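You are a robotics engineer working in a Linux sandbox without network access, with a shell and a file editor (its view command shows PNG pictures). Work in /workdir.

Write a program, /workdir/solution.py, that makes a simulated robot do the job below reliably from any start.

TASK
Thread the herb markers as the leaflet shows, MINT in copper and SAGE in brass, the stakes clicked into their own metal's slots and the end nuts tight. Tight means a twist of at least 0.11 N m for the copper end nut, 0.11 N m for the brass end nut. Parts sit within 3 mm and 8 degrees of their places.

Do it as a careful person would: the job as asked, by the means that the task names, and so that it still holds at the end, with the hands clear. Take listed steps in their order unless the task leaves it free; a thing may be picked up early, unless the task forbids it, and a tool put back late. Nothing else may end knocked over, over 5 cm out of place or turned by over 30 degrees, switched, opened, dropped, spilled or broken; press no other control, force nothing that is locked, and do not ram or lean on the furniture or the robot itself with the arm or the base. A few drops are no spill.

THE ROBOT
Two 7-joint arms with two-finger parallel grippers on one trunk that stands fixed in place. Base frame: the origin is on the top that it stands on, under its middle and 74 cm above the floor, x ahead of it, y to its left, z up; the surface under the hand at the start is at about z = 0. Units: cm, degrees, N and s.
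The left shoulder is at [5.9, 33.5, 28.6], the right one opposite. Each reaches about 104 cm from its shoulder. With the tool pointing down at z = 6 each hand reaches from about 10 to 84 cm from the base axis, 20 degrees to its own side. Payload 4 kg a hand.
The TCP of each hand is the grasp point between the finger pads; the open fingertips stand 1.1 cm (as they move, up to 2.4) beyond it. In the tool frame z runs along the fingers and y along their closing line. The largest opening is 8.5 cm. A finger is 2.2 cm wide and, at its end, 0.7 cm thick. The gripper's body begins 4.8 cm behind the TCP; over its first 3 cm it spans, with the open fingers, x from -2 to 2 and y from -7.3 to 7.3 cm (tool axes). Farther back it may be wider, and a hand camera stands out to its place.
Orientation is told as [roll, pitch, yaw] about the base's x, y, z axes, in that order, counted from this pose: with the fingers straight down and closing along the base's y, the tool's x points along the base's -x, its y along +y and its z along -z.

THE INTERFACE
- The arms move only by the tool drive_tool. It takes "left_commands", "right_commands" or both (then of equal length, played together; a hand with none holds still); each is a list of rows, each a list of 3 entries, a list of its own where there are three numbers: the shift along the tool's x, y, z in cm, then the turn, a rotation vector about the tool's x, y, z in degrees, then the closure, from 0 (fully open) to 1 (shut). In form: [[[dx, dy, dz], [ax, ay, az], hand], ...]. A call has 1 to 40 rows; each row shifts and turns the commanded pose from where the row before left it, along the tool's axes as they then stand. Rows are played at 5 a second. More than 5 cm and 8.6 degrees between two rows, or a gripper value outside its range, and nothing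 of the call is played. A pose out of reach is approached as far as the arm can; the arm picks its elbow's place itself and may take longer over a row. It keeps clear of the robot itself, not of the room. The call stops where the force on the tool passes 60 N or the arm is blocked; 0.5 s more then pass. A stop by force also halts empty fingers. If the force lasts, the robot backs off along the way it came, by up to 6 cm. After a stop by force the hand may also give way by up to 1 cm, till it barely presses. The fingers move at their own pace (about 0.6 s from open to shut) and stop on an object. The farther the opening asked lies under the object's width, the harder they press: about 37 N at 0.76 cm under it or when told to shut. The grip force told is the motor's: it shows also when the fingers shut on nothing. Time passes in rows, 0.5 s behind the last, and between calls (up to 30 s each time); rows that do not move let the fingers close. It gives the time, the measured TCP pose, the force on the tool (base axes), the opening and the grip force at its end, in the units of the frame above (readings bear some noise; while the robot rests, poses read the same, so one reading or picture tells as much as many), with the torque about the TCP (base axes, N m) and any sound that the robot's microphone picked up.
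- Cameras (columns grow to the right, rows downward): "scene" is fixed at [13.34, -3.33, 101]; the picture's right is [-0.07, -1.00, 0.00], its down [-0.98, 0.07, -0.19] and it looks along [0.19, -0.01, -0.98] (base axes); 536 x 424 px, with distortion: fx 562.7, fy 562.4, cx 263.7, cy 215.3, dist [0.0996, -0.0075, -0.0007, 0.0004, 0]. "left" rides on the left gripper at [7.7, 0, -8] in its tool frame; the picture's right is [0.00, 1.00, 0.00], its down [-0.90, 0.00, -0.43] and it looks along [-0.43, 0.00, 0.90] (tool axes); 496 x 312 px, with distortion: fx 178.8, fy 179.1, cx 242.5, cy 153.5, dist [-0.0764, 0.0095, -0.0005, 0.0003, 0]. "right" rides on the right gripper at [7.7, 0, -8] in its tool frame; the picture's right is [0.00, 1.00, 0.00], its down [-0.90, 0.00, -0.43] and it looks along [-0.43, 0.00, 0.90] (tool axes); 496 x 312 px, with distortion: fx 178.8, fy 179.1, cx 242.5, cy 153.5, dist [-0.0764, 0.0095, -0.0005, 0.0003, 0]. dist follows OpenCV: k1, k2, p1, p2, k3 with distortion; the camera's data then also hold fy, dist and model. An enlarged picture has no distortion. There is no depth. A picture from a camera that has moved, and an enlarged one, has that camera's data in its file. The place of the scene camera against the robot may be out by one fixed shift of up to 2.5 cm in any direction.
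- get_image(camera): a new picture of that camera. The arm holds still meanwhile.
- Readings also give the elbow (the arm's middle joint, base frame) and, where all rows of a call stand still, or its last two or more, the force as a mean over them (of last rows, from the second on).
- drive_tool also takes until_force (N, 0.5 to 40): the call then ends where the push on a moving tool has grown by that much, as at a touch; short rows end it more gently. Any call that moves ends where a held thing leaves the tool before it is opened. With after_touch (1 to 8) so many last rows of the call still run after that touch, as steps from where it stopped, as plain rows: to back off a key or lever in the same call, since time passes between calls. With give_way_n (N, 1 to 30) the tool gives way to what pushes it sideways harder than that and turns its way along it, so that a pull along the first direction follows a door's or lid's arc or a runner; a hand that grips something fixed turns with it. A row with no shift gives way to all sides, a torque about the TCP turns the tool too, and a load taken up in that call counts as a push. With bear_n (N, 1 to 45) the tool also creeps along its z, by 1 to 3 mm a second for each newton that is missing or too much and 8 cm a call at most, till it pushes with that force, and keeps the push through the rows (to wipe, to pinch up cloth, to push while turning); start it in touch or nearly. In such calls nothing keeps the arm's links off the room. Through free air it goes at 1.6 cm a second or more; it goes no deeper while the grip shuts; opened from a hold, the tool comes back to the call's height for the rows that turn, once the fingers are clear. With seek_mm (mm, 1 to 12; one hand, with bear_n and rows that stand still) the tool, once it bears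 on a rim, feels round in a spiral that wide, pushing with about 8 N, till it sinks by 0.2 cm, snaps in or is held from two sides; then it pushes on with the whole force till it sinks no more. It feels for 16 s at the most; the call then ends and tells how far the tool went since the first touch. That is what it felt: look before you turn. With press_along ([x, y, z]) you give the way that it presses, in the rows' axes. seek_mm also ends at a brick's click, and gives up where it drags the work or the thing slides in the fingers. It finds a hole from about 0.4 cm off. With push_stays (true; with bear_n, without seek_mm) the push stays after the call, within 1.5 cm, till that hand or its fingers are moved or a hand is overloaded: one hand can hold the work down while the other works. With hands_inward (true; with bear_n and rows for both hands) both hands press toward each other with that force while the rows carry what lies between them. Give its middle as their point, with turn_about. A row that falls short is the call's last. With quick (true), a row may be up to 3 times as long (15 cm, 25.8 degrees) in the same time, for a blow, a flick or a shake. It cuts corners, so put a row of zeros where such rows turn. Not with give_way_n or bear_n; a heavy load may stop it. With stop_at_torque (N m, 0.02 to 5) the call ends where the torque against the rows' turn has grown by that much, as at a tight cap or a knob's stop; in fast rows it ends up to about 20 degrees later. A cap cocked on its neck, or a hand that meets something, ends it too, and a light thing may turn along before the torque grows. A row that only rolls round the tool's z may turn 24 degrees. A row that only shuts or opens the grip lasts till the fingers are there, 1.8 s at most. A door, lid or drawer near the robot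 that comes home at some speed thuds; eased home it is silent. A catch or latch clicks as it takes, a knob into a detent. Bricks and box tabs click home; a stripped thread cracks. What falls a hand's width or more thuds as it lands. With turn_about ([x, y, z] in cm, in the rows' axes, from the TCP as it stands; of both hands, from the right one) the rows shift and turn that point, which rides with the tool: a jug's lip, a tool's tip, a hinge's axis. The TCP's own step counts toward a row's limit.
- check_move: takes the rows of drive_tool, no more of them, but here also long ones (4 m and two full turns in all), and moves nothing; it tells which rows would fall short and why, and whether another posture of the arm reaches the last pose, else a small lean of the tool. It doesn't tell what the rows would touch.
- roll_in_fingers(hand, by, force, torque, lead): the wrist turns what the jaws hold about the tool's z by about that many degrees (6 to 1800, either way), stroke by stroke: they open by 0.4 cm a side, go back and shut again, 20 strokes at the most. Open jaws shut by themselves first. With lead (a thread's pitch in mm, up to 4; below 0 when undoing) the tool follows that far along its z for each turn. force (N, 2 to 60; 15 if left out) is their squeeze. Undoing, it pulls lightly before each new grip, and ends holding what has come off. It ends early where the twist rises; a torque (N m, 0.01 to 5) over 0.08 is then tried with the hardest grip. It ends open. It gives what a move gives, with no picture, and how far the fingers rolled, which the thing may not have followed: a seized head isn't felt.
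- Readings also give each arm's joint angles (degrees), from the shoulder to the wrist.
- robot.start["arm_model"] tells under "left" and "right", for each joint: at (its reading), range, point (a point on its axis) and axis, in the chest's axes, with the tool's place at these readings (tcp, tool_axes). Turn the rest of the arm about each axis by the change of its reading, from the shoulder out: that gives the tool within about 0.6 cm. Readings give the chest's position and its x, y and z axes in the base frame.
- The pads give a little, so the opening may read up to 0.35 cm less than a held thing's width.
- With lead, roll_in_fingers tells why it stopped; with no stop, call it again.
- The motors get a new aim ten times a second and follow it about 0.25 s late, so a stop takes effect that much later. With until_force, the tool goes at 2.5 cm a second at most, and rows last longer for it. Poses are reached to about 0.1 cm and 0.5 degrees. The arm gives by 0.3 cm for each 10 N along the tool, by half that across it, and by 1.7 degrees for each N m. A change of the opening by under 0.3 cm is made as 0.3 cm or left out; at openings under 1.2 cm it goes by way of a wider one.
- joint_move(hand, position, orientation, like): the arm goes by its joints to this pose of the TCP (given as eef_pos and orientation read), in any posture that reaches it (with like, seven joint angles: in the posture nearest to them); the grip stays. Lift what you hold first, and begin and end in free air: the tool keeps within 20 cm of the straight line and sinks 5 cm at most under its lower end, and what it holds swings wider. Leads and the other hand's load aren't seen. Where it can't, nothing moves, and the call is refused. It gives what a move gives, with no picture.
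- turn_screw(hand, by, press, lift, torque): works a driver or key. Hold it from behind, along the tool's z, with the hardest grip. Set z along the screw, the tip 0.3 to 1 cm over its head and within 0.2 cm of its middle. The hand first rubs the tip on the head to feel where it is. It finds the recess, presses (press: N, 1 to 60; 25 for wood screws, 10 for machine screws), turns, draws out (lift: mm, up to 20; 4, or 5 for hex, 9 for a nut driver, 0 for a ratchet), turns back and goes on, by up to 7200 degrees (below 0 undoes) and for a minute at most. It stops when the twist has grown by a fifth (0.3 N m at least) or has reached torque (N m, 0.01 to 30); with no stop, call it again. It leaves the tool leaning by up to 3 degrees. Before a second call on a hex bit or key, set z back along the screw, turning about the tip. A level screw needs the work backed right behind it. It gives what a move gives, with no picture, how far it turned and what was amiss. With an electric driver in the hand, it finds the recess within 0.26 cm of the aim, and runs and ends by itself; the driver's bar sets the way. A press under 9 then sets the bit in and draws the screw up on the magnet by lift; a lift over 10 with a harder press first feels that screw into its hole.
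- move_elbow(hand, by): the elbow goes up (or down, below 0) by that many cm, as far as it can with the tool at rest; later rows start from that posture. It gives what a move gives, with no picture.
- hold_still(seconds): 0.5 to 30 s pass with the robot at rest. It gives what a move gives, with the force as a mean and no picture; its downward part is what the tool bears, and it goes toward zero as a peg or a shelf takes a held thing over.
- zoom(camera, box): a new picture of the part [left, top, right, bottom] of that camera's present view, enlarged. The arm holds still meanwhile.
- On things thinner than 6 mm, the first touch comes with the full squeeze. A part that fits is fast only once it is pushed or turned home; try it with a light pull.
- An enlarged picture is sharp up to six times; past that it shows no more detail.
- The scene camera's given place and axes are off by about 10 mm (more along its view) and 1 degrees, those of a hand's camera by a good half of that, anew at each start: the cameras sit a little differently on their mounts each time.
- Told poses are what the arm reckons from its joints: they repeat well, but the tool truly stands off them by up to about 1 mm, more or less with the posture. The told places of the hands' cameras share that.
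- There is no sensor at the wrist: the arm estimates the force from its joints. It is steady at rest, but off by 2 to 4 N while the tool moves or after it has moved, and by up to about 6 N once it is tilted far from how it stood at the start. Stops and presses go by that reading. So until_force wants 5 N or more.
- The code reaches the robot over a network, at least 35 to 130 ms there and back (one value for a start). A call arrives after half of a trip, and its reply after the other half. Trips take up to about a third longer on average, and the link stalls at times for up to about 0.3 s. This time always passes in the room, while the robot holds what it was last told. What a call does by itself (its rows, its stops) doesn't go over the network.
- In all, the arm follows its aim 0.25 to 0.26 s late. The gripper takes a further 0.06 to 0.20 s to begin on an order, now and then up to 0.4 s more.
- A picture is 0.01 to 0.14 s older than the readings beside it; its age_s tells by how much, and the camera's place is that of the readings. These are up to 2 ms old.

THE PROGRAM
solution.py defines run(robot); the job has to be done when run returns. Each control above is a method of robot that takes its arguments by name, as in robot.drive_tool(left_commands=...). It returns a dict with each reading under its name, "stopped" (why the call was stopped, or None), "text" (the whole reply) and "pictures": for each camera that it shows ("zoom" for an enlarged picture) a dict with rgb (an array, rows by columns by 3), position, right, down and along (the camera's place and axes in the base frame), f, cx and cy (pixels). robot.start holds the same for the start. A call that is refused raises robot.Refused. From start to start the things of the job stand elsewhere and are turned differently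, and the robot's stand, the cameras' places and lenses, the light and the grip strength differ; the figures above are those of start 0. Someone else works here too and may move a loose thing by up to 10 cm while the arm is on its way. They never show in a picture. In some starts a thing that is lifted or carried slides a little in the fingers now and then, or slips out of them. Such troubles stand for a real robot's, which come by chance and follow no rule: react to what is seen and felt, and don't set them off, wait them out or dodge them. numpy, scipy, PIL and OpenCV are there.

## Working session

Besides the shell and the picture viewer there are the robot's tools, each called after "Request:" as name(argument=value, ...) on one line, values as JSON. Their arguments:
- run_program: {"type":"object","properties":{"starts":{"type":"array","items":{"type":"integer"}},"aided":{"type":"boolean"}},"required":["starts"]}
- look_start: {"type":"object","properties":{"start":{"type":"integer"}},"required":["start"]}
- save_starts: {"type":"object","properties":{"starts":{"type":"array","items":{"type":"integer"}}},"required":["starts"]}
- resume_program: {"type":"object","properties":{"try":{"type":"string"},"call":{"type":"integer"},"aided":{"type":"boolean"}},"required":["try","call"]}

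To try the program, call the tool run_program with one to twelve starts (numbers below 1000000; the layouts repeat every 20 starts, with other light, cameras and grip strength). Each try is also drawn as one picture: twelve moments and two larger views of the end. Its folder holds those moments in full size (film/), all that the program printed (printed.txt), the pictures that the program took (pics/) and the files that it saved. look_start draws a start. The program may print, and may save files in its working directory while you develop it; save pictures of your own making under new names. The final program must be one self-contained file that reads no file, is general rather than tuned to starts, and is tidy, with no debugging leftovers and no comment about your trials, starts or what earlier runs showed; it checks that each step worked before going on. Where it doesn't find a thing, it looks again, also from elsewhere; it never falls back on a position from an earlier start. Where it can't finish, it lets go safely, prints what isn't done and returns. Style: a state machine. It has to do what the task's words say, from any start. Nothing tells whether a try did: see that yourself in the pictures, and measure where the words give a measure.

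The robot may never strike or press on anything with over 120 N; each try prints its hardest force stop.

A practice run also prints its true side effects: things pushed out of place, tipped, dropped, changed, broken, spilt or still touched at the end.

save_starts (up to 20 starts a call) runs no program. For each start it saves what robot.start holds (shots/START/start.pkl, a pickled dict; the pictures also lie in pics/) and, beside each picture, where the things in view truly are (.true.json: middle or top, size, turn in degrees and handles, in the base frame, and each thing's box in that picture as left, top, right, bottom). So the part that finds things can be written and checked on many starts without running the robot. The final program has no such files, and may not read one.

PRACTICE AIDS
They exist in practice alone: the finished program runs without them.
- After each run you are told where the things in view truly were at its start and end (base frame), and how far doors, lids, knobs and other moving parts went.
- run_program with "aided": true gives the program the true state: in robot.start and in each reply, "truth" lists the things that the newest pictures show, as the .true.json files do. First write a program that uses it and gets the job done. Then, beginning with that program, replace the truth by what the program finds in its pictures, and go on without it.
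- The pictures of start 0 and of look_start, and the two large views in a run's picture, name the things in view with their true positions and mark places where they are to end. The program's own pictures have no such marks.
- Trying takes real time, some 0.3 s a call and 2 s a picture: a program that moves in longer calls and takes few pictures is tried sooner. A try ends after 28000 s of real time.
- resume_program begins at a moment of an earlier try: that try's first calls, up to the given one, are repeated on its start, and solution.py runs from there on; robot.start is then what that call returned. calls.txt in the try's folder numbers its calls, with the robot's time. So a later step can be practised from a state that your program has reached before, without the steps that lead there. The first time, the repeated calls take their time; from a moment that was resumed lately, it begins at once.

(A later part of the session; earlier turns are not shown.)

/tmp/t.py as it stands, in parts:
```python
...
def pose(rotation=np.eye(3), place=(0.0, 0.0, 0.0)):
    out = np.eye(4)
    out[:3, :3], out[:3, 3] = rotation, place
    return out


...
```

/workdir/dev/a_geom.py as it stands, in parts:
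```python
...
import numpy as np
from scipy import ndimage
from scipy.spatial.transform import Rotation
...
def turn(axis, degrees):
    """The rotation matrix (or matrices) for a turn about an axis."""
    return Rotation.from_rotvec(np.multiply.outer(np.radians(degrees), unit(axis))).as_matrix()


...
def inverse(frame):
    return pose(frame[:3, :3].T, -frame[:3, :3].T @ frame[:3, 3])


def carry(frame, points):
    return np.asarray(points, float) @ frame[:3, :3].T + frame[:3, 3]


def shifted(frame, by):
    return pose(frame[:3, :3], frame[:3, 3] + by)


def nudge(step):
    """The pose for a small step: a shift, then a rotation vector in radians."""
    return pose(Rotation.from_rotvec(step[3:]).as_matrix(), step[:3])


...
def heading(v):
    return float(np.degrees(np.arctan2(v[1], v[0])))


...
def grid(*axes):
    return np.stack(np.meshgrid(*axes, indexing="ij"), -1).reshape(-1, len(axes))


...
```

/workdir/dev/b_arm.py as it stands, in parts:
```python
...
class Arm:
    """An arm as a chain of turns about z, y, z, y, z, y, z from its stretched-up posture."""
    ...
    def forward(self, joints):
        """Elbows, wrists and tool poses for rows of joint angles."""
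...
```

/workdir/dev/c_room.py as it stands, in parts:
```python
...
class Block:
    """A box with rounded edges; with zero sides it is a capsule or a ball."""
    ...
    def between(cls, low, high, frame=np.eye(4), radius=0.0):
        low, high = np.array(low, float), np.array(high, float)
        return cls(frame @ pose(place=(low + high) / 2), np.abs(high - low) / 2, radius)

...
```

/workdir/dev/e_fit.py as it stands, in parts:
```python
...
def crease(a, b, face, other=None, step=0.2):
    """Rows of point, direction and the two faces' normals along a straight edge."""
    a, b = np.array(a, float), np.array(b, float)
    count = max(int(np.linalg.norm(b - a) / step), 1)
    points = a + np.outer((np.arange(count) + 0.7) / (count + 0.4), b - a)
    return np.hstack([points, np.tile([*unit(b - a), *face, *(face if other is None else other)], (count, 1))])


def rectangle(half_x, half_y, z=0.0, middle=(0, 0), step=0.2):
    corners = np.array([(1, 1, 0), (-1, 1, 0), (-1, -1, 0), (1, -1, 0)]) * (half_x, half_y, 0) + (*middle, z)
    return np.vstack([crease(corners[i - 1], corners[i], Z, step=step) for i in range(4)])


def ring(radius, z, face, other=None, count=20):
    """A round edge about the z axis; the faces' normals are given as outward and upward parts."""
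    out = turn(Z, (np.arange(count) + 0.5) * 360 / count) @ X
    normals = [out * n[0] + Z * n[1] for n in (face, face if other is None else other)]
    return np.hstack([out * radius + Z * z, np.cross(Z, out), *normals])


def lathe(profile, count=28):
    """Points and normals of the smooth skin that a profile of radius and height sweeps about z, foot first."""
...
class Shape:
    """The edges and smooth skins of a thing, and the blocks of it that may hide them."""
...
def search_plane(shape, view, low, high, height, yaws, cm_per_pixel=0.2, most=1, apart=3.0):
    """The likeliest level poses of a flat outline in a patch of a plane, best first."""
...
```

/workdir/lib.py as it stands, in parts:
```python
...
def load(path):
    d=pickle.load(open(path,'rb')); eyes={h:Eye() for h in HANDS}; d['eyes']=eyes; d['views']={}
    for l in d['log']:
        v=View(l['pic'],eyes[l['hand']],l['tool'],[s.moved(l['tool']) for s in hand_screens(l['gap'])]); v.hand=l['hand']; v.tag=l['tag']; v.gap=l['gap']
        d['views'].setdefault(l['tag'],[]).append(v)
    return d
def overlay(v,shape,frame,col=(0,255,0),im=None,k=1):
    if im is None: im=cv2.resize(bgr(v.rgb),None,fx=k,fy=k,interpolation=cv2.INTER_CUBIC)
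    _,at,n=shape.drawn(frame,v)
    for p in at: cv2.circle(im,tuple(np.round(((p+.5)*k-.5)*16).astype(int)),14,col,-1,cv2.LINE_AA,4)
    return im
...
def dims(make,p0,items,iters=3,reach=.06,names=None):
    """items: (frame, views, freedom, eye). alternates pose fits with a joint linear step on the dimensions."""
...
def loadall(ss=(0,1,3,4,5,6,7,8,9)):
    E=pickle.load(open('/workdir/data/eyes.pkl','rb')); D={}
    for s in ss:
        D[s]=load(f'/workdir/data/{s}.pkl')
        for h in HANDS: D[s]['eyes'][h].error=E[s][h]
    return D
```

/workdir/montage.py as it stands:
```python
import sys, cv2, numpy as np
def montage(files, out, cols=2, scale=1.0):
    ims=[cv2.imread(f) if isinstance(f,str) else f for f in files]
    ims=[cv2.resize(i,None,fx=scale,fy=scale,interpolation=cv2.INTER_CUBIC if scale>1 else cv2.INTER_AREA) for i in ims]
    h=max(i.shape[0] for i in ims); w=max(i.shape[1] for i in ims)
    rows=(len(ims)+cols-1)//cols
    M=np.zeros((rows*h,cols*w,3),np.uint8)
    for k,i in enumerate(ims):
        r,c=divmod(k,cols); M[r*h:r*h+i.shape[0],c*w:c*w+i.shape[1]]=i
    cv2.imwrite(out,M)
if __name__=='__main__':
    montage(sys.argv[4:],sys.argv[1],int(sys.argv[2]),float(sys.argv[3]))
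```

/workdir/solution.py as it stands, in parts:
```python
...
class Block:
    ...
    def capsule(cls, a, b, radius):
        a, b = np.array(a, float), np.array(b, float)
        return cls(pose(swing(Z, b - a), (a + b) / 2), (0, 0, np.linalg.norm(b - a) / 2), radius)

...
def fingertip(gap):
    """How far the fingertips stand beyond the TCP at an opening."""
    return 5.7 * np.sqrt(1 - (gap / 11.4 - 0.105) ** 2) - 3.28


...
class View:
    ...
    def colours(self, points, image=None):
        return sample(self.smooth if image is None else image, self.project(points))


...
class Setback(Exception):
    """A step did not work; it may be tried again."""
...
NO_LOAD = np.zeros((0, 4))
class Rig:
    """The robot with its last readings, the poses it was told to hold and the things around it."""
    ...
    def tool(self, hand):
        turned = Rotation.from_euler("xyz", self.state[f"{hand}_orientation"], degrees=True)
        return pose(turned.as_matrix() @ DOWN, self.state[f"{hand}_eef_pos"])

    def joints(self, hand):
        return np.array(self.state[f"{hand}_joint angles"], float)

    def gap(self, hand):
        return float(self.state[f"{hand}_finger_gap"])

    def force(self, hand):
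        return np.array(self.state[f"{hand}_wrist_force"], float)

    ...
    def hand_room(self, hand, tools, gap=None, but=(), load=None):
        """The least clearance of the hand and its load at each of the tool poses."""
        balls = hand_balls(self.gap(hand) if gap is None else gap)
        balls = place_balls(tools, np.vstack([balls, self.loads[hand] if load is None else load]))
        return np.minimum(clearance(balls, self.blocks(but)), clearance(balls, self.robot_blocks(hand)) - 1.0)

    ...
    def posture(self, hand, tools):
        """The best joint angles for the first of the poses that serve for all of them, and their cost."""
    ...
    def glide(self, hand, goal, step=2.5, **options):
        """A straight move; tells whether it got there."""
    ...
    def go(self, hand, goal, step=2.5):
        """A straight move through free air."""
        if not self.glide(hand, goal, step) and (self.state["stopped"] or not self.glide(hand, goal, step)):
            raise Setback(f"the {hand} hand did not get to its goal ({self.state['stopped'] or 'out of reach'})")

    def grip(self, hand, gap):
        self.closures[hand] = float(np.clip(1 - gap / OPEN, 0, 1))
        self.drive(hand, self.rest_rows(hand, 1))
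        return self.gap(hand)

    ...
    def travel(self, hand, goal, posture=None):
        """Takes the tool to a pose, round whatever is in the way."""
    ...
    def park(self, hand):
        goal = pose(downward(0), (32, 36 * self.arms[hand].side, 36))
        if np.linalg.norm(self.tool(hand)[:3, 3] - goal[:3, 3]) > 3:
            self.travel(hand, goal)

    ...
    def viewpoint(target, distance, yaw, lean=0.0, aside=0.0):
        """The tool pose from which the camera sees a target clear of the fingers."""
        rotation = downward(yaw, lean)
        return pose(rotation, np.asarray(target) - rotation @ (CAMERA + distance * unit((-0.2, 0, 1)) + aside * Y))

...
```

View /workdir/v/m.png

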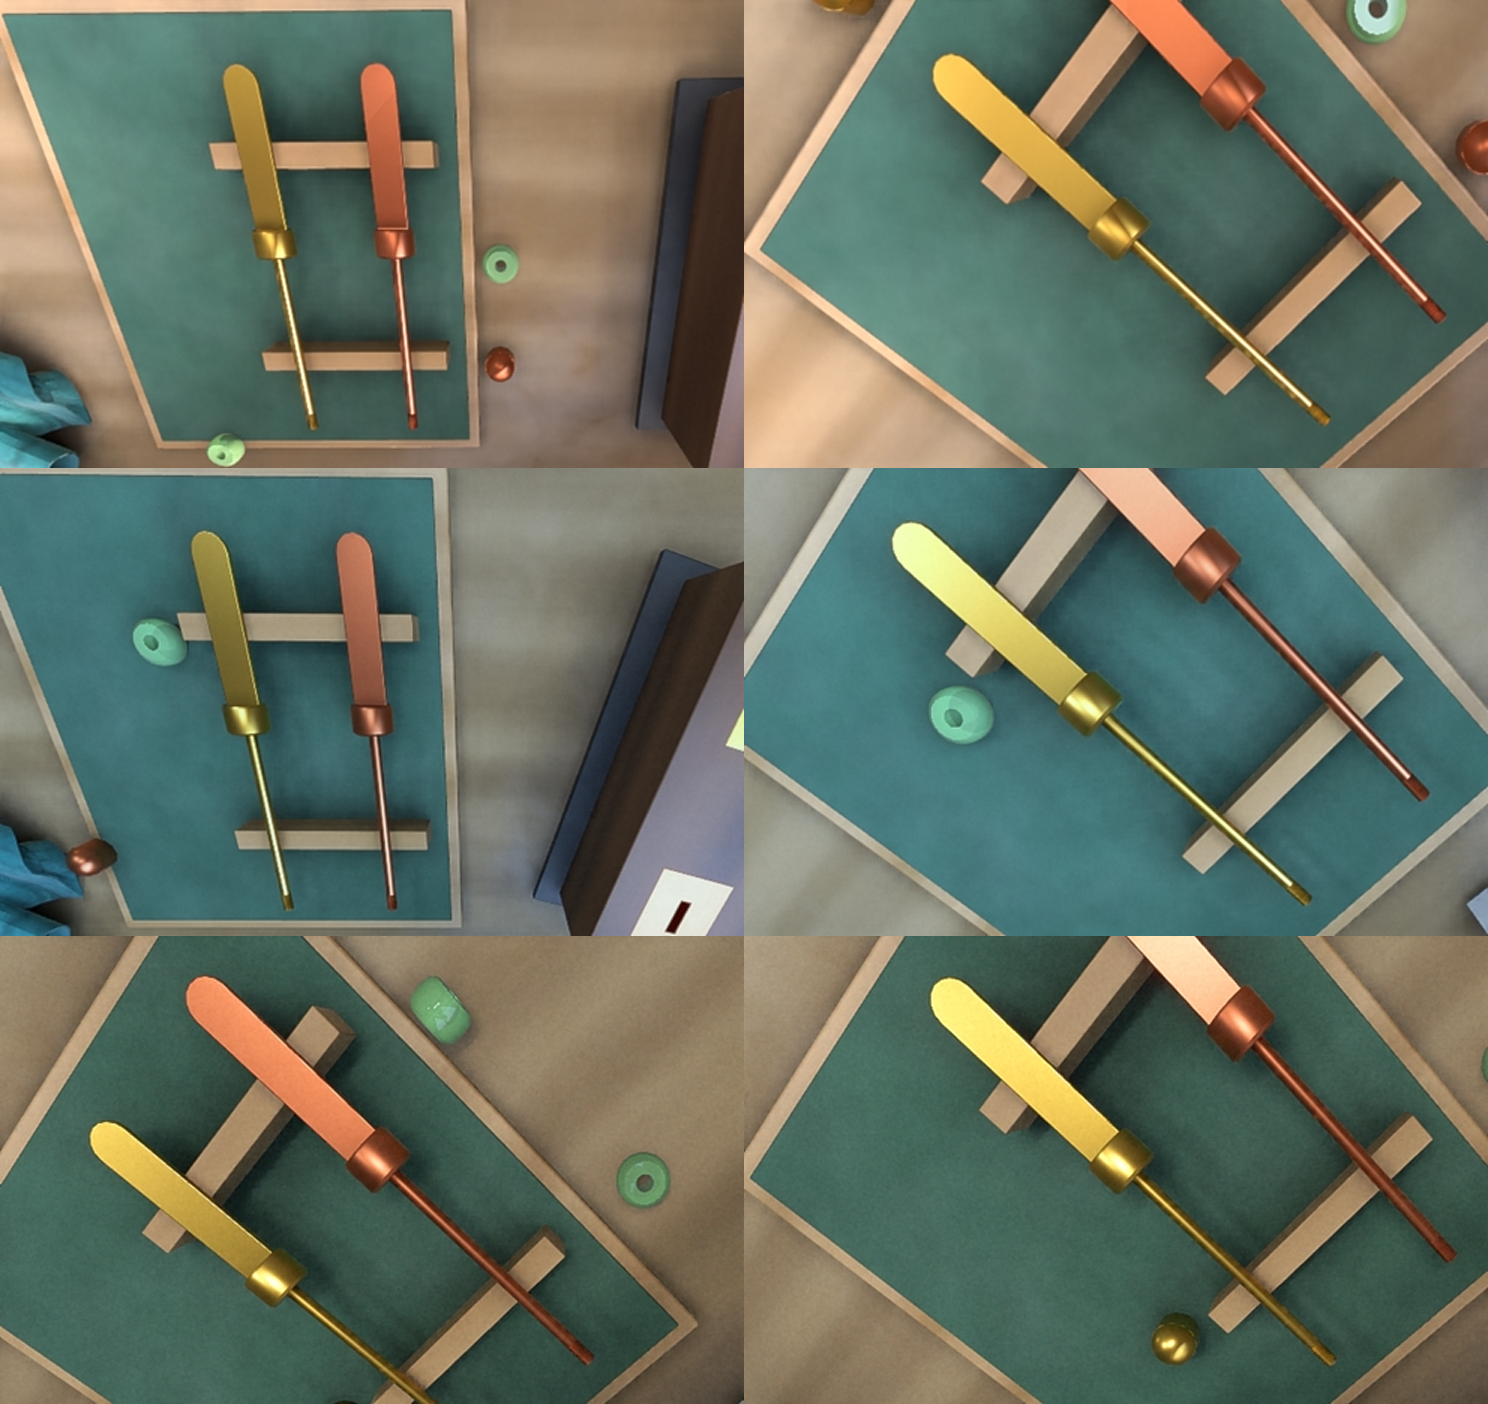

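```bash
cd /workdir; cat > t4.py <<'E'
from lib import *
D=loadall()
def stake(p):
    L,W,th,cr,ch,rr,top=p
    E=[]
    for s in (1,-1):
        for f in (1,-1):
            E.append(crease((s*W,f*th,-.1),(s*W,f*th,-L+W),(0,f,0),(0,f,0),.37))
    a=np.radians(np.linspace(15,165,8))
    for f in (1,-1):
        E.append(np.c_[W*np.cos(a),np.full(8,f*th),W-L-W*np.sin(a),-np.sin(a),0*a,-np.cos(a),np.tile((0,f,0,0,f,0),(8,1))])
    E+=[ring(cr,0,(1,0),(0,-1),20),ring(cr,ch,(1,0),(0,1),20),ring(rr,top,(1,0),(0,1),10)]
    return Shape(E,[lathe([(cr,z) for z in np.linspace(.1,ch-.1,5)]),lathe([(rr,z) for z in np.linspace(ch+.5,top-.1,20)])],[Block.between((-.6,-.6,.05),(.6,.6,1.1))])
p=[6.4,.7,.15,.9,1.2,.24,10.2]; S=stake(p); items=[]; info=[]
R=np.column_stack([Y,Z,X])
for s,d in D.items():
    for k,vs in d['views'].items():
        if 'stake' in k:
            c=np.array(d['truth'][k]['centre']); F=pose(R,c+X*(-8.3+6.4))
            F,a=fit(S,F,vs,(.3,.3,.3,3,3,3)); items.append([F,vs,(.3,.3,.3,3,3,3),None]); info.append((s,k,c))
p=dims(stake,p,items,5,.12)
p=dims(stake,p,items,4,.06); S=stake(p)
for (F,vs,_,_),(s,k,c) in zip(items,info): print(s,k,F[:3,3]-c,np.degrees(Rotation.from_matrix(R.T@F[:3,:3]).as_rotvec()))
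montage([overlay(it[1][0],S,it[0],k=3) for it in (items[1],items[7])],'v/m.png',1)
E
python3 t4.py
```

```text
[ 6.379  0.688  0.098  0.881  1.203  0.234 10.202] agree 0.63 0.51
[ 6.366  0.683  0.078  0.876  1.207  0.23  10.198] agree 0.65 0.53
[ 6.359  0.682  0.071  0.875  1.206  0.228 10.189] agree 0.66 0.55
[ 6.352  0.681  0.068  0.875  1.205  0.226 10.183] agree 0.66 0.55
[ 6.347  0.68   0.067  0.875  1.203  0.223 10.178] agree 0.67 0.55
[ 6.344  0.68   0.068  0.875  1.2    0.224 10.174] agree 0.67 0.55
[ 6.341  0.68   0.068  0.875  1.197  0.224 10.17 ] agree 0.67 0.55
[ 6.338  0.68   0.067  0.874  1.194  0.225 10.168] agree 0.67 0.55
[ 6.334  0.68   0.068  0.874  1.189  0.225 10.167] agree 0.67 0.55
0 copper marker stake [-1.97 -0.09 -0.05] [-0.16 -0.59 -0.97]
0 brass marker stake [-1.91 -0.07 -0.04] [ 0.55 -0.29 -1.7 ]
1 copper marker stake [-1.96 -0.06 -0.08] [ 0.44 -0.49 -1.21]
1 brass marker stake [-1.99 -0.03  0.03] [-1.68  0.08  1.56]
3 copper marker stake [-1.92 -0.03 -0.16] [ 0.79 -0.61 -1.67]
3 brass marker stake [-1.93 -0.03 -0.2 ] [ 0.72 -0.65 -2.5 ]
4 copper marker stake [-1.88 -0.02 -0.21] [ 0.02 -0.04 -3.44]
4 brass marker stake [-1.86 -0.03 -0.1 ] [ 0.65  0.12 -0.11]
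5 copper marker stake [-1.86  0.01 -0.11] [ 0.5  -0.67 -2.37]
5 brass marker stake [-1.85  0.03 -0.03] [ 1.03 -0.46 -2.97]
6 copper marker stake [-1.94 -0.06  0.06] [-0.23 -0.22 -2.17]
6 brass marker stake [-1.93 -0.04  0.12] [ 0.32  0.09 -2.  ]
7 copper marker stake [-1.9  -0.01  0.12] [-0.01  0.17  1.03]
7 brass marker stake [-1.9  -0.01  0.15] [-0.13  0.14  1.27]
8 copper marker stake [-1.92  0.   -0.06] [-0.56 -0.48 -2.18]
8 brass marker stake [-1.99  0.01 -0.03] [-0.41 -0.14  0.61]
9 copper marker stake [-1.94  0.01 -0.01] [ 0.74 -0.14 -4.67]
9 brass marker stake [-1.93  0.03  0.05] [ 1.   -0.17 -0.67]
```

View /workdir/v/m.png

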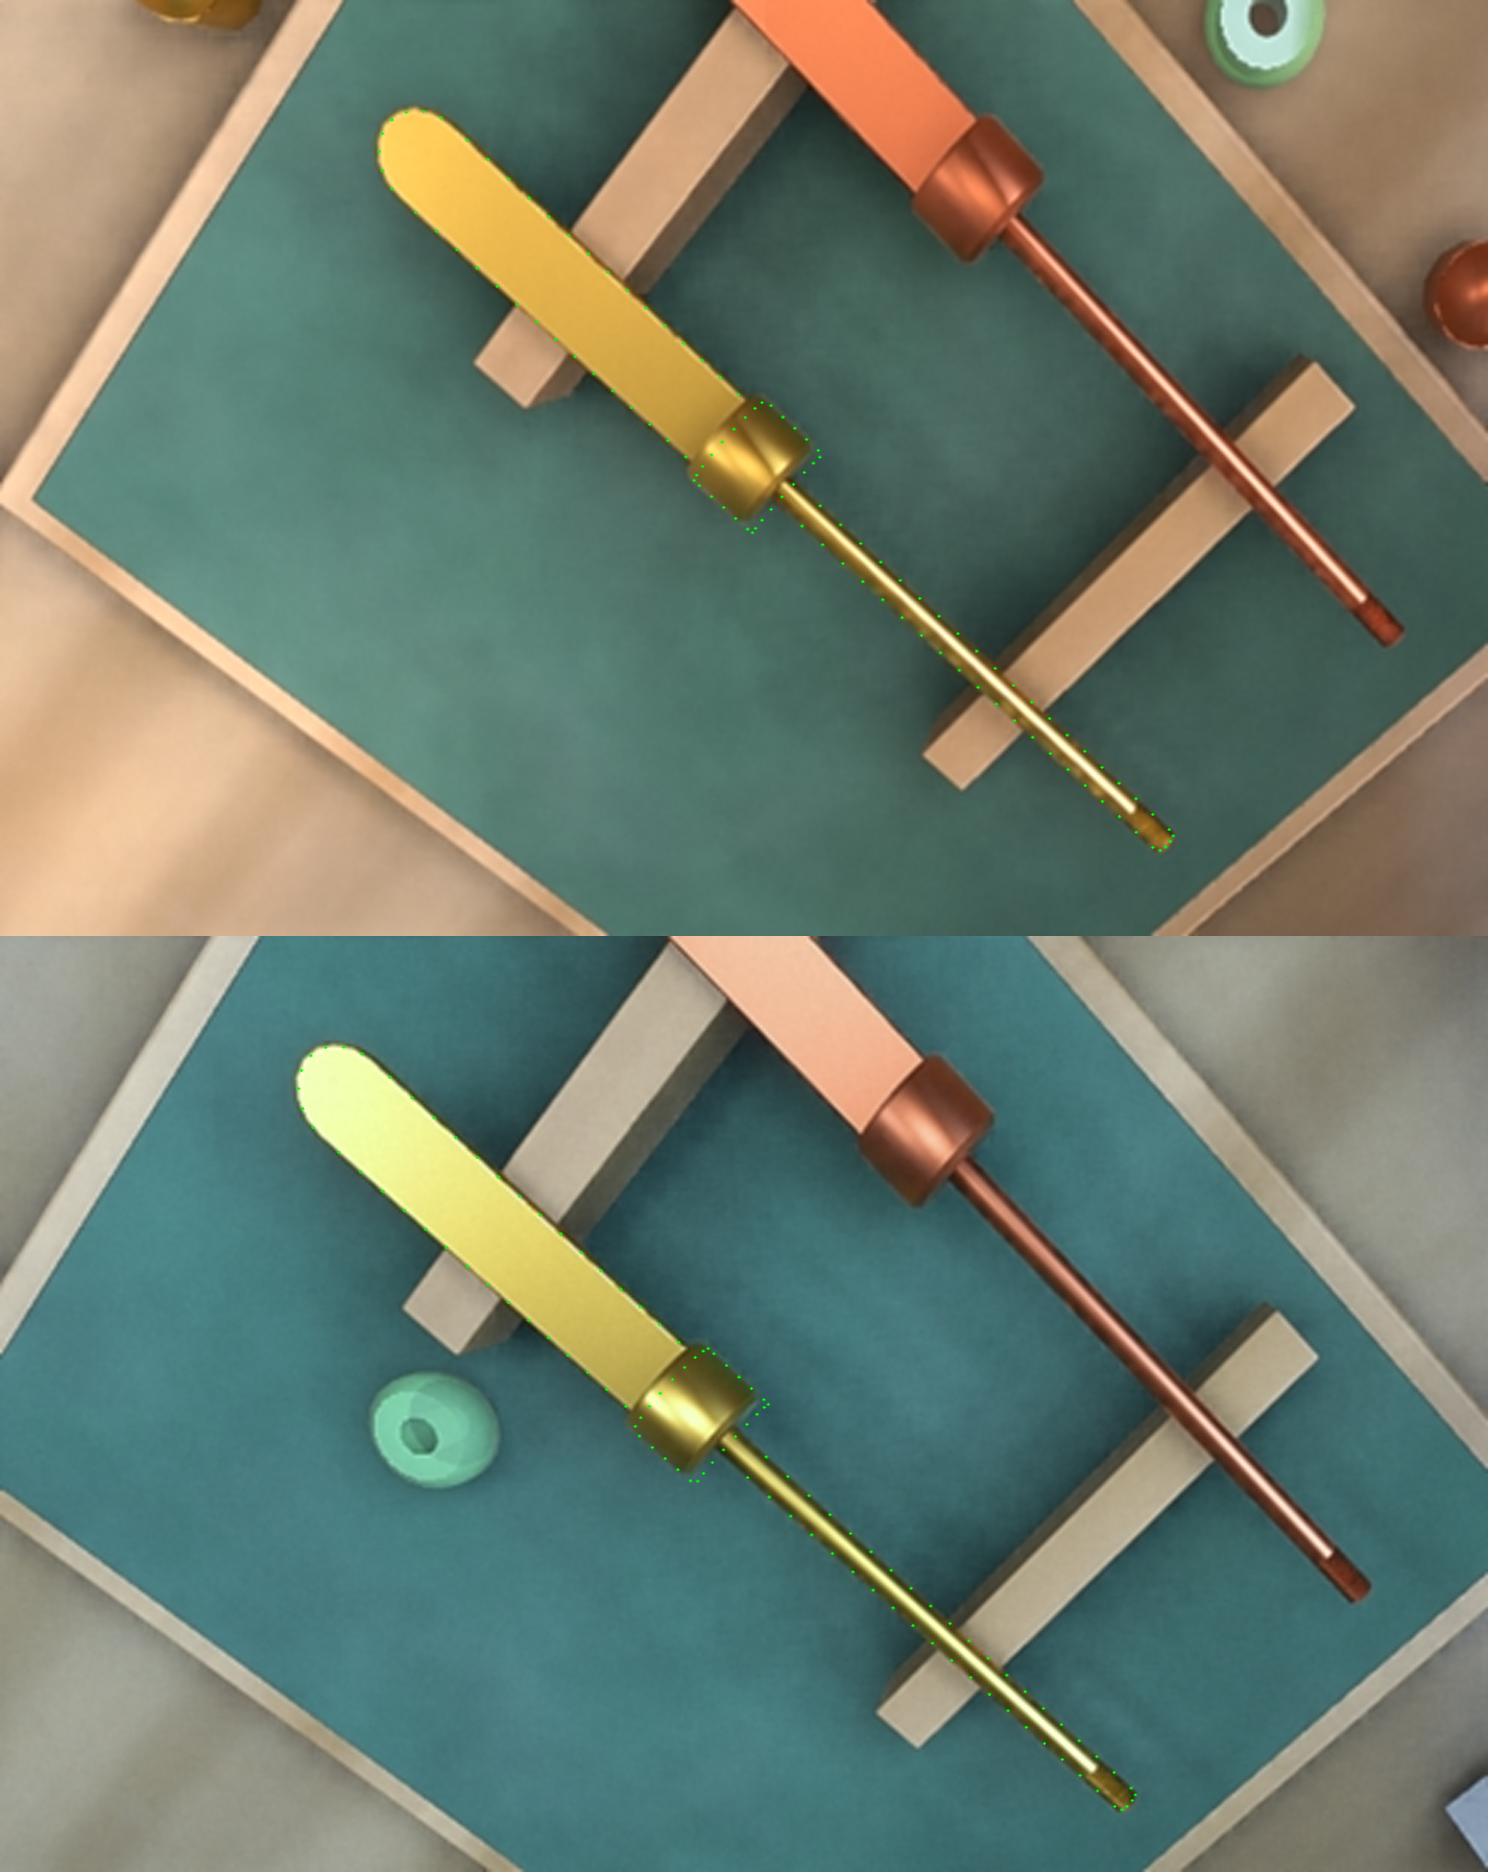

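```bash
cd /workdir
cat > build.sh <<'E'
#!/bin/bash
cd /workdir; cat dev/[a-w]_*.py ${1:+dev/$1.py} > solution.py; python3 -m py_compile solution.py && wc solution.py
E
chmod +x build.sh
cat > dev/g_shapes.py <<'E'


# ---------------------------------------------------------------- the things of the kit

JIG_TOP, SLOT_OFFSET = 7.4, 4.5
BLADE, COLLAR, ROD_TIP, ROD_RADIUS = 6.4, 1.2, 10.2, 0.25


def jig_shape():
    """The top of the jig; x runs along the slots."""
    edges = [rectangle(7.985, 3.18, step=0.53)]
    for side, half in itertools.product((1, -1), ((1.977, 1.576), (0.77, 0.2))):
        edges.append(rectangle(*half, middle=(side * SLOT_OFFSET, 0), step=0.23))
    return Shape(edges)


def stake_shape():
    """From the collar's underside, z runs up the rod and x across the blade."""
    width, thick, arc = 0.69, 0.1, np.radians(np.linspace(15, 165, 8))
    edges = [ring(0.87, 0.03, (1, 0), (0, -1)), ring(0.22, ROD_TIP, (1, 0), (0, 1), 10)]
    for face in (Y, -Y):
        edges += [crease(s * width * X + thick * face - 0.1 * Z, s * width * X + thick * face + (width - BLADE) * Z,
                         face, step=0.37) for s in (1, -1)]
        out, along = np.outer(np.cos(arc), X) - np.outer(np.sin(arc), Z), np.outer(np.sin(arc), X) + np.outer(np.cos(arc), Z)
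        edges.append(np.hstack([width * out + thick * face + (width - BLADE) * Z, along, np.tile([*face, *face], (8, 1))]))
    skins = [lathe([(0.875, z) for z in np.linspace(0.15, 0.9, 4)]),
             lathe([(0.235, z) for z in np.linspace(COLLAR + 0.5, ROD_TIP - 0.1, 20)])]
    return Shape(edges, skins, [Block.between((-0.6, -0.6, 0.08), (0.6, 0.6, 1.1))])


def cube_shape():
    edges = [ring(0.31, side * 0.9, (0, side), count=12) for side in (1, -1)]
    for a, b in itertools.combinations(np.vstack([np.eye(3), -np.eye(3)]), 2):
        if a @ b == 0:
            along = 0.8 * np.cross(a, b)
            edges.append(crease(0.89 * (a + b) - along, 0.89 * (a + b) + along, a, b, 0.22))
    return Shape(edges)


def glass_shape():
    heights = np.linspace(-1, 1, 7)
    edges = [edge for side in (1, -1) for edge in (ring(0.69, side * 0.605, (0, side), (0.8, 0.6 * side), 24),
                                                   ring(0.3, side * 0.605, (0, side), count=14))]
    return Shape(edges, [lathe(np.column_stack([0.9 - 0.21 * heights ** 2, 0.605 * heights]))])


def nut_shape():
    arc = np.radians(np.linspace(3, 88, 8))
    skins = [lathe([(0.83, z) for z in np.linspace(-0.9, 0.22, 7)]),
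             lathe(np.column_stack([0.82 * np.cos(arc), 0.18 + 0.72 * np.sin(arc)]))]
    return Shape([ring(0.83, -0.9, (0, -1), (1, 0), 24)], skins, [Block.between((-0.55, -0.55, -0.8), (0.55, 0.55, 0.55))])


JIG, STAKE, CUBE, GLASS, NUT = jig_shape(), stake_shape(), cube_shape(), glass_shape(), nut_shape()
E
cat > dev/h_calib.py <<'E'


def settle_eye(views, jig):
    """Finds where a hand's camera truly sits, and the jig's pose, from views of the jig."""
    eye, corners, seen = views[0].eye, grid((-7, 7), (-3, 3), [0.0]), []
    for view in views:
        yaws = heading(jig[:3, 0]) + np.arange(-3, 3.1, 1.5)
        found = search_plane(JIG, view, jig[:2, 3] - 11, jig[:2, 3] + 11, JIG_TOP, yaws, 0.12)[0]
        seen.append(inverse(view.frame) @ fit(JIG, found, [view], (1, 1, 1, 2, 2, 3), (0.3, 0.2, 0.1, 0.05))[0])

    def moved(state):
        return jig @ pose(turn(Z, state[9]), state[6:9])

    def misses(state):
        rows = [carry(view.told @ nudge(state[:6]) @ local, corners) - carry(moved(state), corners)
                for view, local in zip(views, seen)]
        return np.concatenate([np.ravel(rows), 5 * state[3:6]])

    state = optimize.least_squares(misses, np.zeros(10), loss="soft_l1", f_scale=0.2).x
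    eye.error = nudge(state[:6])
    return fit(JIG, moved(state), views, (1, 1, 1, 0.01, 0.01, 2), (0.12, 0.08, 0.06, 0.04), eye=eye)
E
sed -i 's/^from scipy import ndimage/from scipy import ndimage, optimize/' dev/a_geom.py
cat > dev/x3.py <<'E'

import pickle, time
np.set_printoptions(precision=2,suppress=True,linewidth=170)
def run(robot):
    log=[]; truth={}
    try: body(robot,log,truth)
    finally: pickle.dump(dict(log=log,truth=truth),open('log.pkl','wb'))
def body(robot,log,truth):
    rig=Rig(robot)
    def note():
        for t in rig.state.get('truth',[]): truth[t['name']]=t
    def look(tag,h,pts,spare):
        v=rig.look(h,pts,spare); note(); log.append(dict(tag=tag,hand=h,pic=rig.state['pictures']['zoom'],tool=rig.tool(h),gap=rig.gap(h),joints=rig.joints(h),eye=rig.eyes[h].error,truth=rig.state.get('truth'))); return v
    def say(tag,h): 
        t=rig.state['text']; print(tag,rig.tool(h)[:3,3],'F',rig.force(h),'gap',rig.gap(h),'stop',rig.state['stopped'],'|',[l for l in t.split('\n') if not l.startswith(('left_','right_','chest','time_s'))])
    note()
    gx=[t for k,t in truth.items() if 'stake' in k][0]['centre'][0]
    rig.things['leaflet']=[Block(pose(turn(Y,36),(gx+14+9.6+4,-3,10)),(4,22,17))]
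    rig.things['wall']=[Block.between((-50,55,0),(100,90,150))]
    h='right'; jig=truth['threading jig']; J=pose(turn(Z,jig['yaw']),jig['centre']+np.array([0,0,3.7]))
    rig.things['jig']=[Block.between((-8,-3.2,-7.4),(8,3.2,0),J)]
    rig.park('left'); vs=[]
    for yaw,lean in ((-60,0),(-150,0),(-240,0),(-180,25),(-90,-20),(0,25)):
        T=rig.viewpoint(J[:3,3],20,yaw,lean)
        try:
            if rig.hand_room(h,T)[0]<2: raise Setback('room')
            rig.travel(h,T)
        except Setback as e: print(h,yaw,lean,e); continue
        vs.append(look('jig',h,carry(J,grid((-8,8),(-3.2,3.2),[0])),.7))
    J,a=settle_eye(vs,J); print('jig',J[:3,3],heading(J[:3,0]),a)
    cols=[vs[0].colours(carry(J,[(s*4.5+1.3,1,0),(s*4.5-1.3,-1,0)])).mean(0) for s in (1,-1)]
    yel=[(c[1]-c[2])/(c[0]-c[2]) for c in cols]; print(cols,yel)
    if yel[0]>yel[1]: J=J@pose(turn(Z,180))
    for metal,side in (('copper',1),('brass',-1)):
        c=np.array(truth[metal+' marker stake']['centre']); S=pose(np.column_stack([Y,Z,X]),c-1.9*X)
        al=45; s,co=np.sin(np.radians(al)),np.cos(np.radians(al))
        R=np.column_stack([(0,co,-s),(1,0,0),(0,-s,-co)]); R[:,1]=np.cross(R[:,2],R[:,0])
        G=pose(R,np.array([0,0,COLLAR+.15])-R@np.array([1.1,0,fingertip(.5)]))   # tool in stake frame
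        T=S@G; pre=T@pose(place=(0,0,-7))
        rig.grip(h,3); rig.travel(h,pre,rig.posture(h,[pre,T])[0])
        v=look('stake_pre',h,carry(S,[(0,0,-BLADE),(0,0,4)]),1)
        rig.go(h,T); say('at',h); v=look('stake_at',h,carry(S,[(0,0,-BLADE),(0,0,4)]),1)
        rig.grip(h,0); say('gripped',h)
        rig.go(h,shifted(T,Z*10)); say('lifted',h)
        held=inverse(G)
        def inhand(tag):
            nonlocal held
            F=rig.tool(h)@held; v=look(tag,h,carry(F,[(0,0,-BLADE),(0,0,2)]),1)
            F2,a=fit(STAKE,F,[v],(.1,.3,.3,4,1,10),(.3,.2,.1,.05)); d=inverse(F)@F2
            print(tag,d[:3,3],np.degrees(Rotation.from_matrix(d[:3,:3]).as_rotvec()),a); held=inverse(rig.tool(h))@F2
        inhand('stake_held')
        rig.loads[h]=np.c_[carry(held,np.outer(np.linspace(-BLADE,ROD_TIP,12),Z)),np.full(12,.5)]
        best=None
        for yaw in (0,180):
            seat=J@pose(turn(Z,yaw),(side*4.5,0,0)); Ts=[shifted(seat,Z*z)@inverse(held) for z in (BLADE+3.5,BLADE,0)]
            q,cost=rig.posture(h,Ts); print(yaw,q,cost,rig.hand_room(h,Ts,load=NO_LOAD))
            if q is not None and (best is None or cost<best[0]): best=(cost,q,seat,Ts)
        _,q,seat,Ts=best
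        rig.travel(h,Ts[0],q); inhand('stake_hover')
        rig.go(h,shifted(seat,Z*(BLADE+.6))@inverse(held)); say('hover',h)
        v=look('stake_slot',h,carry(seat,grid((-2,2),(-1.6,1.6),[0,2])),.3)
        J2,a=fit(JIG,J,[v],(.3,.3,.01,.01,.01,.01),(.15,.08,.05)); print('jig again',J2[:3,3]-J[:3,3],a)
        for z in (BLADE-.5,BLADE-2,2,.6,.3,0,-.3,-.6,-.9):
            ok=rig.glide(h,shifted(seat,Z*z)@inverse(held),step=.4); rig.aims[h]=shifted(seat,Z*z)@inverse(held) if not rig.state['stopped'] else rig.tool(h)
            say('in %.1f (%.2f)'%(z,(rig.tool(h)@held)[2,3]-J[2,3]),h)
            if rig.state['stopped'] or abs(rig.force(h)[2])>40: break
        look('stake_in',h,carry(seat,grid((-2,2),(-1.6,1.6),[0,2])),.3)
        rig.aims[h]=rig.aims[h]; rig.grip(h,3); rig.loads[h]=NO_LOAD; say('open',h)
        rig.go(h,rig.aims[h]@pose(place=(0,0,-5))); rig.go(h,shifted(rig.aims[h],Z*6))
        look('stake_done',h,carry(seat,[(0,0,0),(0,0,ROD_TIP)]),2); print(truth[metal+' marker stake'])
        rig.things[metal]=[Block.capsule(seat[:3,3],carry(seat,Z*ROD_TIP),.9)]
    rig.park(h)
    print(repr(J.round(4).tolist()),repr(rig.eyes[h].error.round(5).tolist()))
E
./build.sh x3
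```

```text
  884  5138 43681 solution.py
```

Request:
run_program(starts=[0,3], aided=true)

```text
start 0: the program crashed; ended at 43 s after 17 calls; force stops 0; side effects: markers leaflet is still touched; picture: runs/008_start0/film.png
truly, at the start (base frame, cm): threading jig middle [38.7, -6.2, 3.7], turned 1.0 degrees; round glass bead middle [48.5, -35.2, 1.4], turned 125.0 degrees; teal letter bead middle [38.1, 18.9, 1.7], turned 172.0 degrees; pink letter bead middle [31.5, 16.4, 1.7], turned 53.0 degrees; yellow letter bead middle [33.8, 6.4, 1.3], turned 43.0 degrees; red letter bead middle [28.1, 22.8, 1.7], turned 85.0 degrees; round glass bead middle [37.9, -18.6, 0.6], turned -98.0 degrees; blue letter bead middle [46.9, 6.8, 0.9], turned 118.0 degrees; green letter bead middle [32.1, 11.6, 1.7], turned -154.0 degrees; orange letter bead middle [36.8, 15.0, 1.7], turned -122.0 degrees; purple letter bead middle [34.5, 27.4, 1.7], turned 97.0 degrees; copper marker stake middle [38.0, -23.5, 2.8], turned -90.0 degrees; copper end nut middle [43.4, -18.7, 0.9], turned -30.0 degrees; brass marker stake middle [38.0, -29.0, 2.8], turned -90.0 degrees; brass end nut middle [25.5, -29.9, 0.9], turned 120.0 degrees; white letter bead middle [42.4, 15.9, 1.7], turned -87.0 degrees
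truly, at the end (base frame, cm): threading jig middle [38.7, -6.2, 3.7], turned 1.0 degrees; round glass bead middle [48.5, -35.2, 1.4], turned 125.0 degrees; teal letter bead middle [38.1, 18.9, 1.7], turned 172.0 degrees; pink letter bead middle [31.5, 16.4, 1.7], turned 53.0 degrees; yellow letter bead middle [33.8, 6.4, 1.3], turned 43.0 degrees; red letter bead middle [28.1, 22.8, 1.7], turned 85.0 degrees; round glass bead middle [37.9, -18.6, 0.6], turned -98.0 degrees; blue letter bead middle [46.9, 6.8, 0.9], turned 118.0 degrees; green letter bead middle [32.1, 11.6, 1.7], turned -154.0 degrees; orange letter bead middle [36.8, 15.0, 1.7], turned -122.0 degrees; purple letter bead middle [34.5, 27.4, 1.7], turned 97.0 degrees; copper marker stake middle [38.0, -23.5, 2.8], turned -90.0 degrees; copper end nut middle [43.4, -18.7, 0.9], turned -30.0 degrees; brass marker stake middle [38.0, -29.0, 2.8], turned -90.0 degrees; brass end nut middle [25.5, -29.9, 0.9], turned 120.0 degrees; green bead board middle [37.9, -30.0, 1.3], turned -90.0 degrees
jig [38.79 -6.25  7.34] 1.110420867257196 0.8557300902753786
[array([151.6 , 111.05,  43.35], dtype=float32), array([226.88, 120.81,  77.49], dtype=float32)] [np.float32(0.62537307), np.float32(0.2899909)]
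Traceback (most recent call last):
  File "solution.py", line 817, in run
    try: body(robot,log,truth)
         ~~~~^^^^^^^^^^^^^^^^^
  File "solution.py", line 853, in body
    rig.go(h,T); say('at',h); v=look('stake_at',h,carry(S,[(0,0,-BLADE),(0,0,4)]),1)
    ~~~~~~^^^^^
  File "solution.py", line 650, in go
    raise Setback(f"the {hand} hand did not get to its goal ({self.state['stopped'] or 'out of reach'})")
<run_path>.Setback: the right hand did not get to its goal (stopped in row 3 (right hand): the arm was blocked; the commanded pose is now the measured one)

start 3: the program crashed; ended at 43 s after 18 calls; force stops 0; side effects: markers leaflet is still touched; picture: runs/008_start3/film.png
truly, at the start (base frame, cm): threading jig middle [30.3, 0.3, 3.7], turned 54.0 degrees; round glass bead middle [42.3, -36.2, 0.6], turned 81.0 degrees; teal letter bead middle [39.4, 25.6, 1.7], turned -124.0 degrees; pink letter bead middle [20.9, 28.4, 0.9], turned -100.0 degrees; yellow letter bead middle [33.9, 30.0, 1.7], turned -174.0 degrees; red letter bead middle [25.4, 19.5, 1.7], turned -17.0 degrees; round glass bead middle [26.0, -36.4, 0.6], turned -95.0 degrees; blue letter bead middle [26.5, 15.2, 1.7], turned 168.0 degrees; green letter bead middle [35.1, 36.7, 0.9], turned 177.0 degrees; orange letter bead middle [25.3, 36.1, 0.9], turned 155.0 degrees; purple letter bead middle [32.5, 21.2, 1.7], turned -51.0 degrees; copper marker stake middle [33.0, -18.5, 2.8], turned -90.0 degrees; copper end nut middle [24.0, -29.9, 1.7], turned -153.0 degrees; brass marker stake middle [33.0, -24.0, 2.8], turned -90.0 degrees; brass end nut middle [24.3, -13.6, 0.9], turned -146.0 degrees; white letter bead middle [37.4, 20.9, 1.7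], turned -87.0 degrees
truly, at the end (base frame, cm): threading jig middle [30.3, 0.3, 3.7], turned 54.0 degrees; round glass bead middle [42.3, -36.2, 0.6], turned 81.0 degrees; teal letter bead middle [39.4, 25.6, 1.7], turned -124.0 degrees; pink letter bead middle [20.9, 28.4, 0.9], turned -100.0 degrees; yellow letter bead middle [33.9, 30.0, 1.7], turned -174.0 degrees; red letter bead middle [25.4, 19.5, 1.7], turned -17.0 degrees; round glass bead middle [26.0, -36.4, 0.6], turned -95.0 degrees; blue letter bead middle [26.5, 15.2, 1.7], turned 168.0 degrees; green letter bead middle [35.1, 36.7, 0.9], turned 177.0 degrees; orange letter bead middle [25.3, 36.1, 0.9], turned 155.0 degrees; purple letter bead middle [32.5, 21.2, 1.7], turned -51.0 degrees; copper marker stake middle [33.0, -18.5, 2.8], turned -90.0 degrees; copper end nut middle [24.0, -29.9, 1.7], turned -153.0 degrees; brass marker stake middle [33.0, -24.0, 2.8], turned -90.0 degrees; brass end nut middle [24.3, -13.6, 0.9], turned -146.0 degrees; green bead board middle [32.9, -25.0, 1.3], turned -90.0 degrees
jig [30.25  0.29  7.41] 52.783072894326985 0.8474475389862911
[array([237.55, 220.73, 116.45], dtype=float32), array([143.7 ,  78.85,  52.88], dtype=float32)] [np.float32(0.8611034), np.float32(0.28588048)]
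Traceback (most recent call last):
  File "solution.py", line 817, in run
    try: body(robot,log,truth)
         ~~~~^^^^^^^^^^^^^^^^^
  File "solution.py", line 853, in body
    rig.go(h,T); say('at',h); v=look('stake_at',h,carry(S,[(0,0,-BLADE),(0,0,4)]),1)
    ~~~~~~^^^^^
  File "solution.py", line 650, in go
    raise Setback(f"the {hand} hand did not get to its goal ({self.state['stopped'] or 'out of reach'})")
<run_path>.Setback: the right hand did not get to its goal (stopped in row 3 (right hand): the arm was blocked (forearm on something outside); the commanded pose is now the measured one)
```

View /workdir/runs/008_start3/film.png

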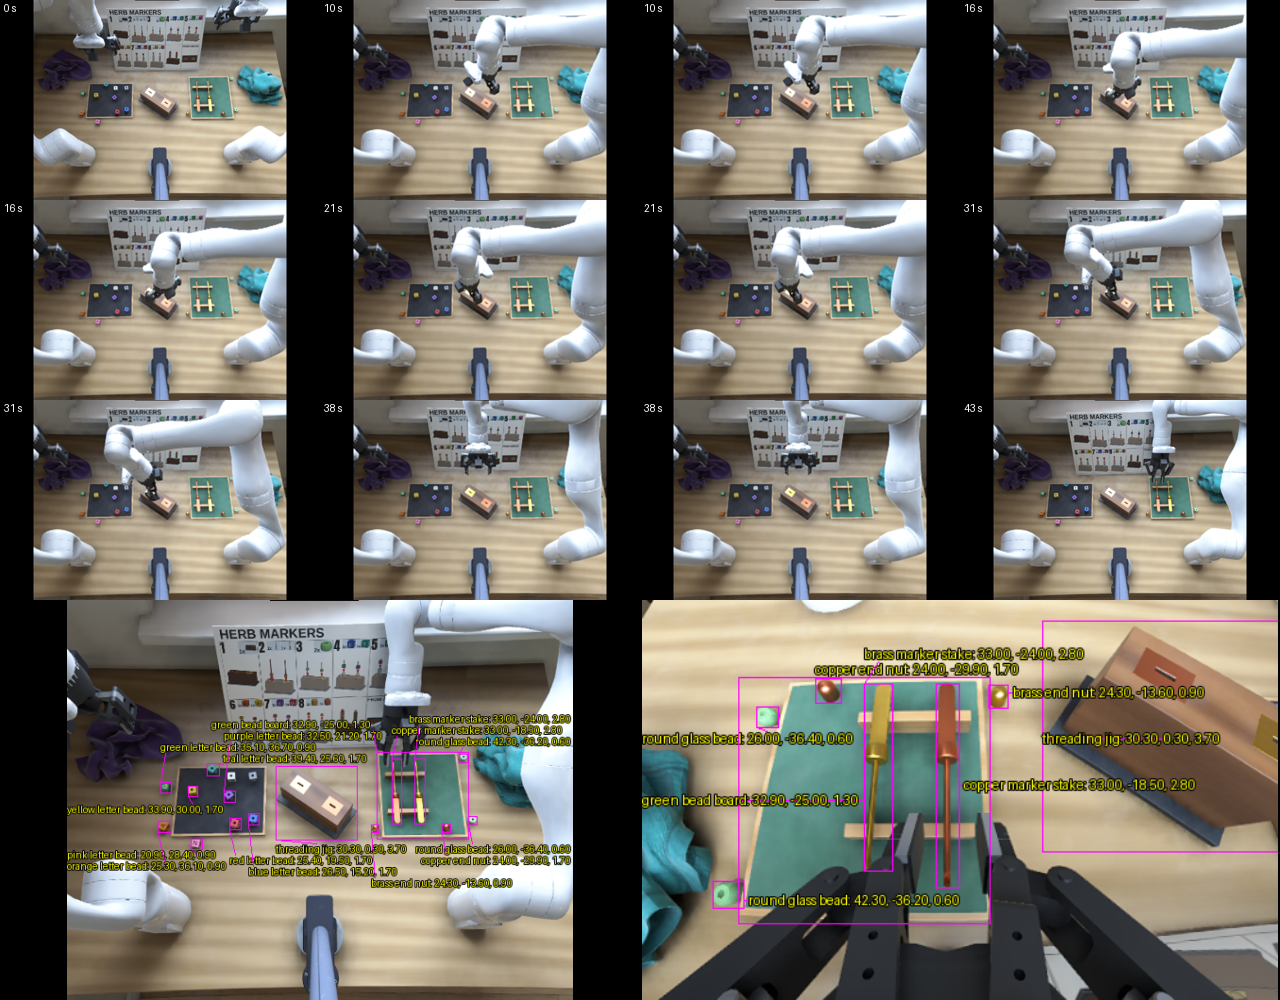

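```bash
cd /workdir; cat > t5.py <<'E'
from lib import *
import sys
for s in (0,3):
    d=load(f'runs/008_start{s}/log.pkl'); l=d['log'][-1]; print(l['tag'],l['joints'],l['tool'][:3,3]); print(d['truth'].get('leaflet'))
    st=pickle.load(open(f'shots/{s}/start.pkl','rb')); chest = pose(np.array(st["chest axes"]).T, st["chest position"]); a=Arm(st['arm_model']['right'],chest)
    print(a.forward(l['joints'])[:2])
for s in range(10):
    import json
    T=json.load(open(f'shots/{s}/pics/000_scene.true.json'))
    T=T if isinstance(T,list) else T['things']
    D=pickle.load(open(f'data/{s}.pkl','rb'))['truth'] if s!=2 else {t['name']:t for t in T}
    print(s,[(k[:7],D[k]['centre'],D[k].get('yaw')) for k in ('leaflet','green bead board','black bead board','threading jig') if k in D])
E
python3 t5.py; ls runs/008_start3/film
```

```text
stake_pre [-10.   68.2 -44.1  66.2  21.7 100.4 148.2] [ 44.89 -23.58   8.66]
{'name': 'leaflet', 'centre': [63.3, -3.9, 13.3], 'size': [42.0, 19.3, 26.5], 'yaw': -91.0, 'tilt': 0, 'foot_top_z': [0.0, 26.5]}
(array([[ 44.27, -40.94,  44.21]]), array([[ 66.73, -23.64,  30.57]]))
stake_pre [ -7.5  64.9 -45.5  76.8  18.1  92.1 141.5] [ 39.95 -18.49   8.87]
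{'name': 'leaflet', 'centre': [57.4, 0.7, 13.3], 'size': [42.0, 19.3, 26.5], 'yaw': -90.0, 'tilt': 0, 'foot_top_z': [0.0, 26.5]}
(array([[ 43.64, -39.15,  46.42]]), array([[ 61.69, -18.6 ,  30.86]]))
0 [('leaflet', [63.3, -3.9, 13.3], -91.0), ('green b', [37.9, -30.0, 1.3], -90.0), ('black b', [36.9, 18.5, 0.4], -90.0), ('threadi', [38.7, -6.2, 3.7], 1.0)]
1 [('leaflet', [52.4, 4.5, 13.3], -89.0), ('green b', [27.9, -30.0, 1.3], -90.0), ('black b', [27.2, 19.3, 0.4], -86.0), ('threadi', [27.6, -6.2, 3.7], 82.0)]
2 [('leaflet', [46.8, -0.1, 13.3], -90.0), ('threadi', [23.5, -5.4, 3.7], -136.0)]
3 [('leaflet', [57.4, 0.7, 13.3], -90.0), ('green b', [32.9, -25.0, 1.3], -90.0), ('black b', [31.9, 23.5, 0.4], -90.0), ('threadi', [30.3, 0.3, 3.7], 54.0)]
4 [('leaflet', [52.0, -6.1, 13.3], -91.0), ('green b', [28.2, -31.7, 1.3], -90.0), ('black b', [26.9, 18.5, 0.4], -90.0), ('threadi', [29.8, -10.8, 3.7], 164.0)]
5 [('leaflet', [51.9, 1.6, 13.3], -91.0), ('green b', [27.9, -25.0, 1.3], -90.0), ('black b', [26.9, 23.5, 0.4], -90.0), ('threadi', [25.1, -1.9, 3.7], -52.0)]
6 [('leaflet', [56.1, 0.9, 13.3], -91.0), ('green b', [32.9, -30.0, 1.3], -90.0), ('black b', [31.9, 18.5, 0.4], -90.0), ('threadi', [35.1, -7.4, 3.7], -97.0)]
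7 [('leaflet', [62.4, -6.6, 13.3], -87.0), ('green b', [38.5, -25.9, 1.3], -90.0), ('black b', [37.6, 22.9, 0.4], -91.0), ('threadi', [39.2, 0.6, 3.7], -156.0)]
8 [('leaflet', [52.7, 11.4, 13.3], -89.0), ('green b', [27.9, -20.0, 1.3], -90.0), ('black b', [26.9, 28.5, 0.4], -90.0), ('threadi', [29.5, 7.5, 3.7], -14.0)]
9 [('leaflet', [53.1, -7.7, 13.3], -90.0), ('green b', [27.9, -30.0, 1.3], -90.0), ('black b', [26.9, 18.5, 0.4], -90.0), ('threadi', [28.9, -2.1, 3.7], -19.0)]
00_0s.png
01_10s.png
02_10s.png
03_16s.png
04_16s.png
05_21s.png
06_21s.png
07_31s.png
08_31s.png
09_38s.png
10_38s.png
11_43s.png
```

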